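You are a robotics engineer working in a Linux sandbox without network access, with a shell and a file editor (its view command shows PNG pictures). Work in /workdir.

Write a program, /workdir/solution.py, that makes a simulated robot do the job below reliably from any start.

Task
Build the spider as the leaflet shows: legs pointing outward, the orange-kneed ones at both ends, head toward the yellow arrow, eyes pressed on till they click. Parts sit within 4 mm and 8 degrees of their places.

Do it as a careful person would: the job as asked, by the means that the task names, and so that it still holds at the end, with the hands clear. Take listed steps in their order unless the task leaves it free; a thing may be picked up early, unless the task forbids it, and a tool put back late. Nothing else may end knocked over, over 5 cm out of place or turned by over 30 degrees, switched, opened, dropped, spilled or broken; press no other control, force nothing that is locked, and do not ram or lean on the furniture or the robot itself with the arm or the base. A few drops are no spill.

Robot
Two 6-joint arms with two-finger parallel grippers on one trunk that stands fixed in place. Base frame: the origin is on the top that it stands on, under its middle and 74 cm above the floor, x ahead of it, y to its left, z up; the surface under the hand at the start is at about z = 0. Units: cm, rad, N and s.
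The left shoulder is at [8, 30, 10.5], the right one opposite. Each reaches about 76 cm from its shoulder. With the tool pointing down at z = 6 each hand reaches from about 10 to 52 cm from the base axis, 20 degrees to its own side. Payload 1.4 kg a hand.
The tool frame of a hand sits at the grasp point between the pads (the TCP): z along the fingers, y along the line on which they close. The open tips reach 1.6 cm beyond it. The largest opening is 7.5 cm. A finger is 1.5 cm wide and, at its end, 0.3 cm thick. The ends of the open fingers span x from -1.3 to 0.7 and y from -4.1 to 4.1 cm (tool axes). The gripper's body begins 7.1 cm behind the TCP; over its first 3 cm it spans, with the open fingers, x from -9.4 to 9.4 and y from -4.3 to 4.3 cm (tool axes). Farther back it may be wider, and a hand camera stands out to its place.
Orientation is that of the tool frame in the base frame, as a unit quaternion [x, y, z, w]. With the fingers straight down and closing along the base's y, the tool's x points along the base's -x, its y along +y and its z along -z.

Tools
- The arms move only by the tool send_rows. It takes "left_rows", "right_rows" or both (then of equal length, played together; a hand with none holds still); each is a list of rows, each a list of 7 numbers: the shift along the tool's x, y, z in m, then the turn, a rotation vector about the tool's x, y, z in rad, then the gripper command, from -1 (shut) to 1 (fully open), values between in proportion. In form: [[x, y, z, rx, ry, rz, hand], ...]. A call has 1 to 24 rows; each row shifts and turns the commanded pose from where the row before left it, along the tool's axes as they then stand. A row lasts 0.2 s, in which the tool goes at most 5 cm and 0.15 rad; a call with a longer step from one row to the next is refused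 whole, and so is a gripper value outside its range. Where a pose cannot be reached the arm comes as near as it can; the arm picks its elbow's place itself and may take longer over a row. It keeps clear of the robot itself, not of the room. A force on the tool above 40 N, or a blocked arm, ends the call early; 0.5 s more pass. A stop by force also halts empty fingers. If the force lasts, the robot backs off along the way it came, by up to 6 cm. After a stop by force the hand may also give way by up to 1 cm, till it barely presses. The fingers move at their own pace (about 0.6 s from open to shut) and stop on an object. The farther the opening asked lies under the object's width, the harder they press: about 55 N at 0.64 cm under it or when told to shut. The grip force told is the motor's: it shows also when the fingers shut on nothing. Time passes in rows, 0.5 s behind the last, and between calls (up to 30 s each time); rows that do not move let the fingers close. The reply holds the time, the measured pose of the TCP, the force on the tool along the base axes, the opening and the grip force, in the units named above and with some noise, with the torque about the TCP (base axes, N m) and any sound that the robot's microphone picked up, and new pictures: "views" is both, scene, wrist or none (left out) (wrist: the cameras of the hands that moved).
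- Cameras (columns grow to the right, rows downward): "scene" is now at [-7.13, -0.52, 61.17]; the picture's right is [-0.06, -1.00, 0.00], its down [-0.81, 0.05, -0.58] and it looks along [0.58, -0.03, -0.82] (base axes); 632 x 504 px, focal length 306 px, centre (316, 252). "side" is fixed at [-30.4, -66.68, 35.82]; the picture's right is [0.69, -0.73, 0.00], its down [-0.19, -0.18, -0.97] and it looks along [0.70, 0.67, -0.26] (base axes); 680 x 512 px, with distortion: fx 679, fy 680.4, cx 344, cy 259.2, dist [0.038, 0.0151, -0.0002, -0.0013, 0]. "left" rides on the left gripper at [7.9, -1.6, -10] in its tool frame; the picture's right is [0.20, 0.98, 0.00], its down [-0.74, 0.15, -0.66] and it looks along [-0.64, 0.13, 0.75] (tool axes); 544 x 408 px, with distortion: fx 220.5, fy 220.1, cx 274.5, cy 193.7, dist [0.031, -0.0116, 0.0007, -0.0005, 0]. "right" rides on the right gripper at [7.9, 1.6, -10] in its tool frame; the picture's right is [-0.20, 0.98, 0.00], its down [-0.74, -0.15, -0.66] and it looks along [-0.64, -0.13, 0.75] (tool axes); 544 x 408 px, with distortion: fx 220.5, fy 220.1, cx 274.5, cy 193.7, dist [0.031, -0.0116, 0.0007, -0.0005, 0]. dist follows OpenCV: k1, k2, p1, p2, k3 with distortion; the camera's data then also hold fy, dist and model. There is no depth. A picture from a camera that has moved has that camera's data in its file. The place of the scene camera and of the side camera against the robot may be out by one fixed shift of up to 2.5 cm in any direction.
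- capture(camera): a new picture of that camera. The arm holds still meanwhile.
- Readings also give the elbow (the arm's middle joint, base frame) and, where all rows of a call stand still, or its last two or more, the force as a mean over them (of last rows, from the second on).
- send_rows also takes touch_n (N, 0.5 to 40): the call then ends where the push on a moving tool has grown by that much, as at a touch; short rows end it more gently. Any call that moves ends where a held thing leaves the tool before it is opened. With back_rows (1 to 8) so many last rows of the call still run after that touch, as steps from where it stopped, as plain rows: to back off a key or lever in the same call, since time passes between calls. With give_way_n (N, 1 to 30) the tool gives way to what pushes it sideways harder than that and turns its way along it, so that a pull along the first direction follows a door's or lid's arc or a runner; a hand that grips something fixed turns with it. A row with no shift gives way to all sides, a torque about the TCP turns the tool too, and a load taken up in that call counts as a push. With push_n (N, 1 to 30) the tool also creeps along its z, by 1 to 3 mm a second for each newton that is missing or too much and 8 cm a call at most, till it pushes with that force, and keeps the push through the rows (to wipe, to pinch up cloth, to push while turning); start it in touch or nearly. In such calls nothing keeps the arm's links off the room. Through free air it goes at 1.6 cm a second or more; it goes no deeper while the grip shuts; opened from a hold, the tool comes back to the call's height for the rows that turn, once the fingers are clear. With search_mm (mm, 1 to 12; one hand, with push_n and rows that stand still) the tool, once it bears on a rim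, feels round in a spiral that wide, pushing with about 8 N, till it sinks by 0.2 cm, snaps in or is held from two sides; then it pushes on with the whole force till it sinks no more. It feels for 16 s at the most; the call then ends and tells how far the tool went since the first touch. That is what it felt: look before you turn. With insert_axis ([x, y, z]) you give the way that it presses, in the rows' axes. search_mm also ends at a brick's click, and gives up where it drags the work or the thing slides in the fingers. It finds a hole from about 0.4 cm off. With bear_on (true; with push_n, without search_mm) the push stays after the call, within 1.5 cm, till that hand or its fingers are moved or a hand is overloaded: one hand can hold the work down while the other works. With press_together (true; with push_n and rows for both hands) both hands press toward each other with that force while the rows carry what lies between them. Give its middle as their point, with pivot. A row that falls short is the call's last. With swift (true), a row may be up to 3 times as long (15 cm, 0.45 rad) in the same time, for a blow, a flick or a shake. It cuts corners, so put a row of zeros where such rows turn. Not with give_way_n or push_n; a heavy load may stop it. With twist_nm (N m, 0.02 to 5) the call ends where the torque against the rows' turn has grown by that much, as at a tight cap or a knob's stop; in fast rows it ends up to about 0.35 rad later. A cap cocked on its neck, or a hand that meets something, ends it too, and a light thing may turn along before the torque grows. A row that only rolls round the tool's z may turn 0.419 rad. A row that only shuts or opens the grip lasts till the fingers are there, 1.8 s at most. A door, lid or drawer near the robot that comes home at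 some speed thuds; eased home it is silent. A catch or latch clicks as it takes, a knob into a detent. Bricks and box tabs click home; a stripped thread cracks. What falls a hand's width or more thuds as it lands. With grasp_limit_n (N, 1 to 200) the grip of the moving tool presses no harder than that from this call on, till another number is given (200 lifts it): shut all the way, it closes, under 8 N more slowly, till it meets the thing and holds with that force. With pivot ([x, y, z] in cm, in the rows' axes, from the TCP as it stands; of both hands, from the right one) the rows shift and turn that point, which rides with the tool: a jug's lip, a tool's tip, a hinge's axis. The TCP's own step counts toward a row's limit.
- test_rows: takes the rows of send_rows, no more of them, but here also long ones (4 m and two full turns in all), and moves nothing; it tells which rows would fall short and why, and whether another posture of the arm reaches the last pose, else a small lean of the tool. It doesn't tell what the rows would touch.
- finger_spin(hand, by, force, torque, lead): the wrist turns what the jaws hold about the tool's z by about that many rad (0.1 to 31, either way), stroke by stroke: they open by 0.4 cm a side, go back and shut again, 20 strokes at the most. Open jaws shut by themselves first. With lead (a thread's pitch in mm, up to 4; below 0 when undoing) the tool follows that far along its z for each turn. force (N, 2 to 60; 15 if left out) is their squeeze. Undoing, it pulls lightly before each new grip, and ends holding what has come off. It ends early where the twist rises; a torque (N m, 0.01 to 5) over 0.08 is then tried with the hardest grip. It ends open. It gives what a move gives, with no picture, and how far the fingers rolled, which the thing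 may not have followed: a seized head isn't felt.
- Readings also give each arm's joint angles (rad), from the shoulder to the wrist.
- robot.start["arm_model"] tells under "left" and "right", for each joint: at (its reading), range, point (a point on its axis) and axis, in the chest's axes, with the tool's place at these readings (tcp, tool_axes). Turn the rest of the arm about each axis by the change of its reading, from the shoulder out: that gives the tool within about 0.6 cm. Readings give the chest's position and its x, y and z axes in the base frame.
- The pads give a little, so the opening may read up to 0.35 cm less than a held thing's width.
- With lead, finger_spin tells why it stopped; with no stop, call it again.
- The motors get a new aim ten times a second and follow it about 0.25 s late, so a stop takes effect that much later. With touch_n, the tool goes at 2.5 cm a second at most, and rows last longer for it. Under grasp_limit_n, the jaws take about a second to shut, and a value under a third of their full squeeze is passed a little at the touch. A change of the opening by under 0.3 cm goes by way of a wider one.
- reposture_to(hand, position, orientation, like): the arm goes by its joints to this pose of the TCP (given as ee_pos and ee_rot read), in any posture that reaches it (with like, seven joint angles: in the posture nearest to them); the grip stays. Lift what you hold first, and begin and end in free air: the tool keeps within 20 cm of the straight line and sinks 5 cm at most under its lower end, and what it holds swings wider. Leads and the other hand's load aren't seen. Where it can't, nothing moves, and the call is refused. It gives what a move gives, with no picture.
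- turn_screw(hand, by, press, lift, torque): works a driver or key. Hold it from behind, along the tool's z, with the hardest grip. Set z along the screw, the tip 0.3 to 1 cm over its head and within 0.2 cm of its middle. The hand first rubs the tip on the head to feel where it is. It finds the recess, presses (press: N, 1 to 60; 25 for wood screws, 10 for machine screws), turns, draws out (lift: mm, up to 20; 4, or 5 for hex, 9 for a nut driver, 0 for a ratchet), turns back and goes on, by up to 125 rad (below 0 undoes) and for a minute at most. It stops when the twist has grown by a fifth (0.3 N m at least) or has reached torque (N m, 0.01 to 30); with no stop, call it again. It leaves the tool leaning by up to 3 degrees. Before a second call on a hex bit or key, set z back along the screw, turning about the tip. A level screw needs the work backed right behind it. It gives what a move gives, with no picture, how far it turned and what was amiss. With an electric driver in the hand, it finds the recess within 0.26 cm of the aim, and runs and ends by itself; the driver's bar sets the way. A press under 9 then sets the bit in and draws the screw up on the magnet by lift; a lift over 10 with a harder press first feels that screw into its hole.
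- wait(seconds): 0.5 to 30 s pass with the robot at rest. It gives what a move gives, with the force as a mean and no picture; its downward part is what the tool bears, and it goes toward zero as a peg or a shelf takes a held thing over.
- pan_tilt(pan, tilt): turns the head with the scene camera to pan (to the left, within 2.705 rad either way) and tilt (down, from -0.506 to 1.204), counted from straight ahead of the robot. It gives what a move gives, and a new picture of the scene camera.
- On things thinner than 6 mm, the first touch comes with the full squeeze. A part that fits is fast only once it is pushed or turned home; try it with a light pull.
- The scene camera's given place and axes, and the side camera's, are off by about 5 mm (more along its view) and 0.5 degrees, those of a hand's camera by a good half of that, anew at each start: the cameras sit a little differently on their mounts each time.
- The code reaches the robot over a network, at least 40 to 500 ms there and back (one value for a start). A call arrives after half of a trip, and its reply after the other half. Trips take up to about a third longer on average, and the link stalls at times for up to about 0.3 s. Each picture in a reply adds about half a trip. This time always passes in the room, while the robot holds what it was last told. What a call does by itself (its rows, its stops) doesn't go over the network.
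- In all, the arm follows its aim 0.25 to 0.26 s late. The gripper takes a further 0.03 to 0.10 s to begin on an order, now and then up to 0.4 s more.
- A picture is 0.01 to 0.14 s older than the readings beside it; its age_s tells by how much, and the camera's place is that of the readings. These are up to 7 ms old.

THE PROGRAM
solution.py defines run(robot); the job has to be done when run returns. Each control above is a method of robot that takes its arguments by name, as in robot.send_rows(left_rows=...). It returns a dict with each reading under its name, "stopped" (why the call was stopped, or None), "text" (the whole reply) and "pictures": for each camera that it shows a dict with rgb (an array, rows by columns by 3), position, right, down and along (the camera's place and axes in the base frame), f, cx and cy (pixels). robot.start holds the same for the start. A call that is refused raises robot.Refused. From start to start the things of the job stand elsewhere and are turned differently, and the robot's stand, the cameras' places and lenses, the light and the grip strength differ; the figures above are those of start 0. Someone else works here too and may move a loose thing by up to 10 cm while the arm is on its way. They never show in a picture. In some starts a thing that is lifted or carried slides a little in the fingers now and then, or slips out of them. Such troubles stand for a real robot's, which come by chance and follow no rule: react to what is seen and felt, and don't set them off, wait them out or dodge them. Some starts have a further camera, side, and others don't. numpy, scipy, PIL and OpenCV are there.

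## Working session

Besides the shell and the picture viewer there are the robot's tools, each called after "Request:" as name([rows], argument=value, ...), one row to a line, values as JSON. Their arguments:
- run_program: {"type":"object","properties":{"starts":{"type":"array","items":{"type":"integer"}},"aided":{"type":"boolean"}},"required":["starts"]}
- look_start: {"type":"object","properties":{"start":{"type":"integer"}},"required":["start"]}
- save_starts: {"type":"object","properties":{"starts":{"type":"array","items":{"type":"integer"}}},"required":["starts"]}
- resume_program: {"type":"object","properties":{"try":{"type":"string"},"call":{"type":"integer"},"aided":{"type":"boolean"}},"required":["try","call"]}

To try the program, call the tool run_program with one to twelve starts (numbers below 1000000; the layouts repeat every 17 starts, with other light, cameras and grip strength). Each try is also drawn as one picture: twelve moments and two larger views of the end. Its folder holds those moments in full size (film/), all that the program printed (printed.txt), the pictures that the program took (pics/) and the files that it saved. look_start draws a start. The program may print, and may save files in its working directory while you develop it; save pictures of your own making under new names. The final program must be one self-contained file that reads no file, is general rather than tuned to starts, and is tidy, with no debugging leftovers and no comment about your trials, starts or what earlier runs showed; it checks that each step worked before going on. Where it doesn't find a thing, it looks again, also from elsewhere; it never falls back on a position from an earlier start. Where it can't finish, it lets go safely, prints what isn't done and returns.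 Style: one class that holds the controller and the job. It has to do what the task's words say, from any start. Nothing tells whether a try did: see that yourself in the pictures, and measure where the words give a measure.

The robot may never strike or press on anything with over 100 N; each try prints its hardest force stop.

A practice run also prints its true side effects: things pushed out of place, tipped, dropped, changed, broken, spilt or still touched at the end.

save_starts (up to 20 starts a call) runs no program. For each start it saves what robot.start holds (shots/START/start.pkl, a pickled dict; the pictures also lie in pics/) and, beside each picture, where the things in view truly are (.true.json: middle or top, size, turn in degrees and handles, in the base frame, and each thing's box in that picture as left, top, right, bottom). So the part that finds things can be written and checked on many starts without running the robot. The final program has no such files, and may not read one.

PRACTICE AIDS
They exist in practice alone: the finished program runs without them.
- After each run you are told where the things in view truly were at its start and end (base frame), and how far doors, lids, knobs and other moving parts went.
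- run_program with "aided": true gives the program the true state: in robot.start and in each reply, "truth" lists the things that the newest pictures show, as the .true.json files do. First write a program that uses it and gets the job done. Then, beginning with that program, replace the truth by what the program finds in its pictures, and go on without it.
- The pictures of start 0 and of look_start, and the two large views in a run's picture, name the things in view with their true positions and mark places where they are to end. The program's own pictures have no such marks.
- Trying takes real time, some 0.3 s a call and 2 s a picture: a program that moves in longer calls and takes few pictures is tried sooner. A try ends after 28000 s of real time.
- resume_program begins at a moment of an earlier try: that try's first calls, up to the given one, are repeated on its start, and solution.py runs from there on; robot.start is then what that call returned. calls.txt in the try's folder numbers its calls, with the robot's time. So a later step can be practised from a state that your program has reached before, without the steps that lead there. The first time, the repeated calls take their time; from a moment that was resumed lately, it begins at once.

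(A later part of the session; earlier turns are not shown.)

View /workdir/tmp/a.png

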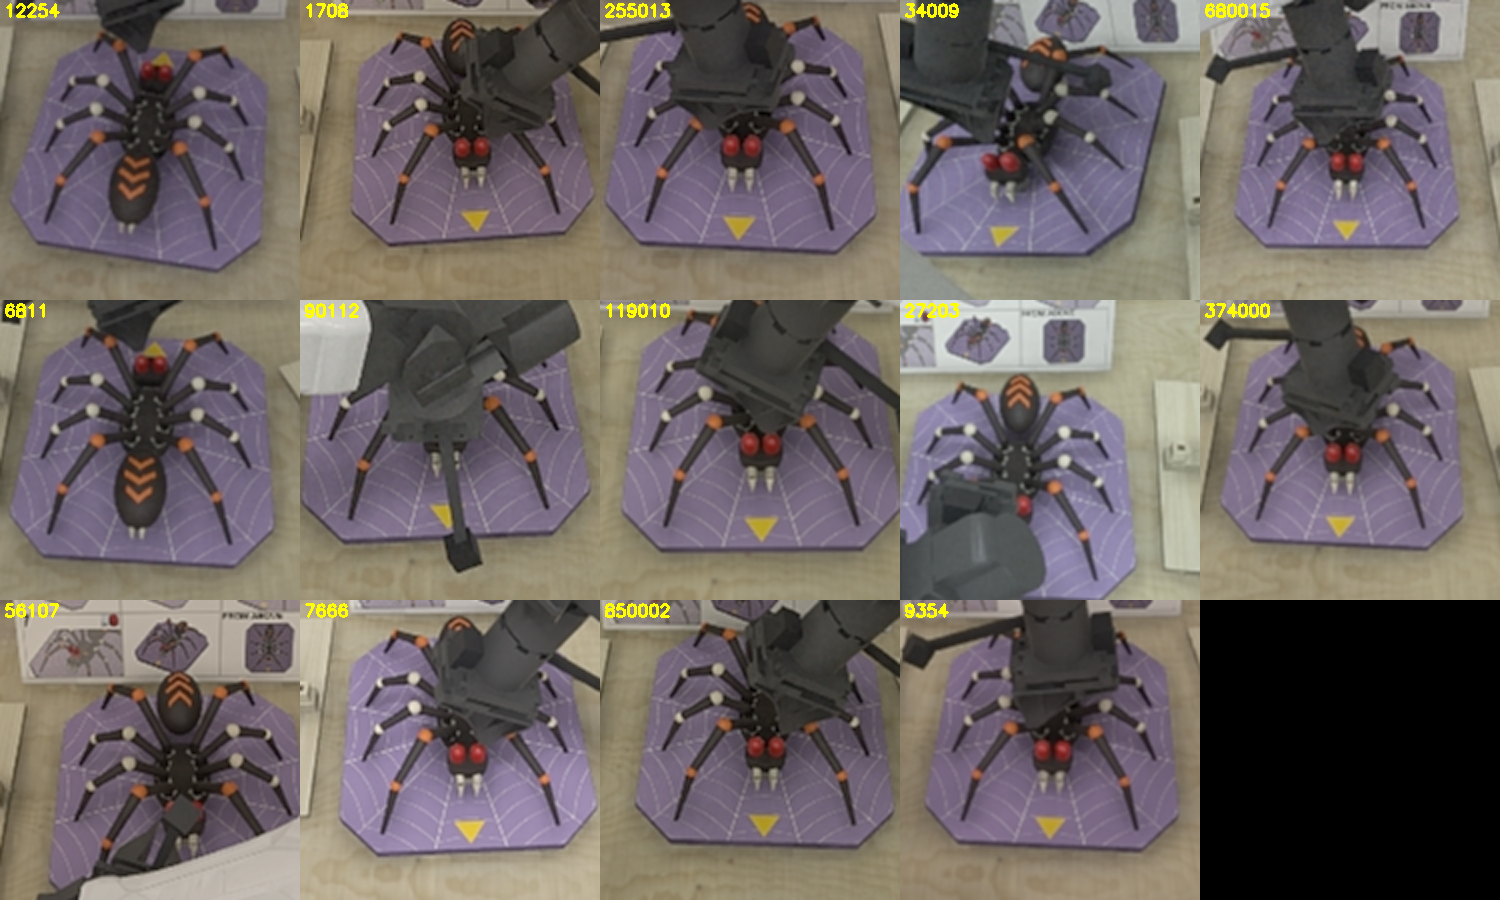

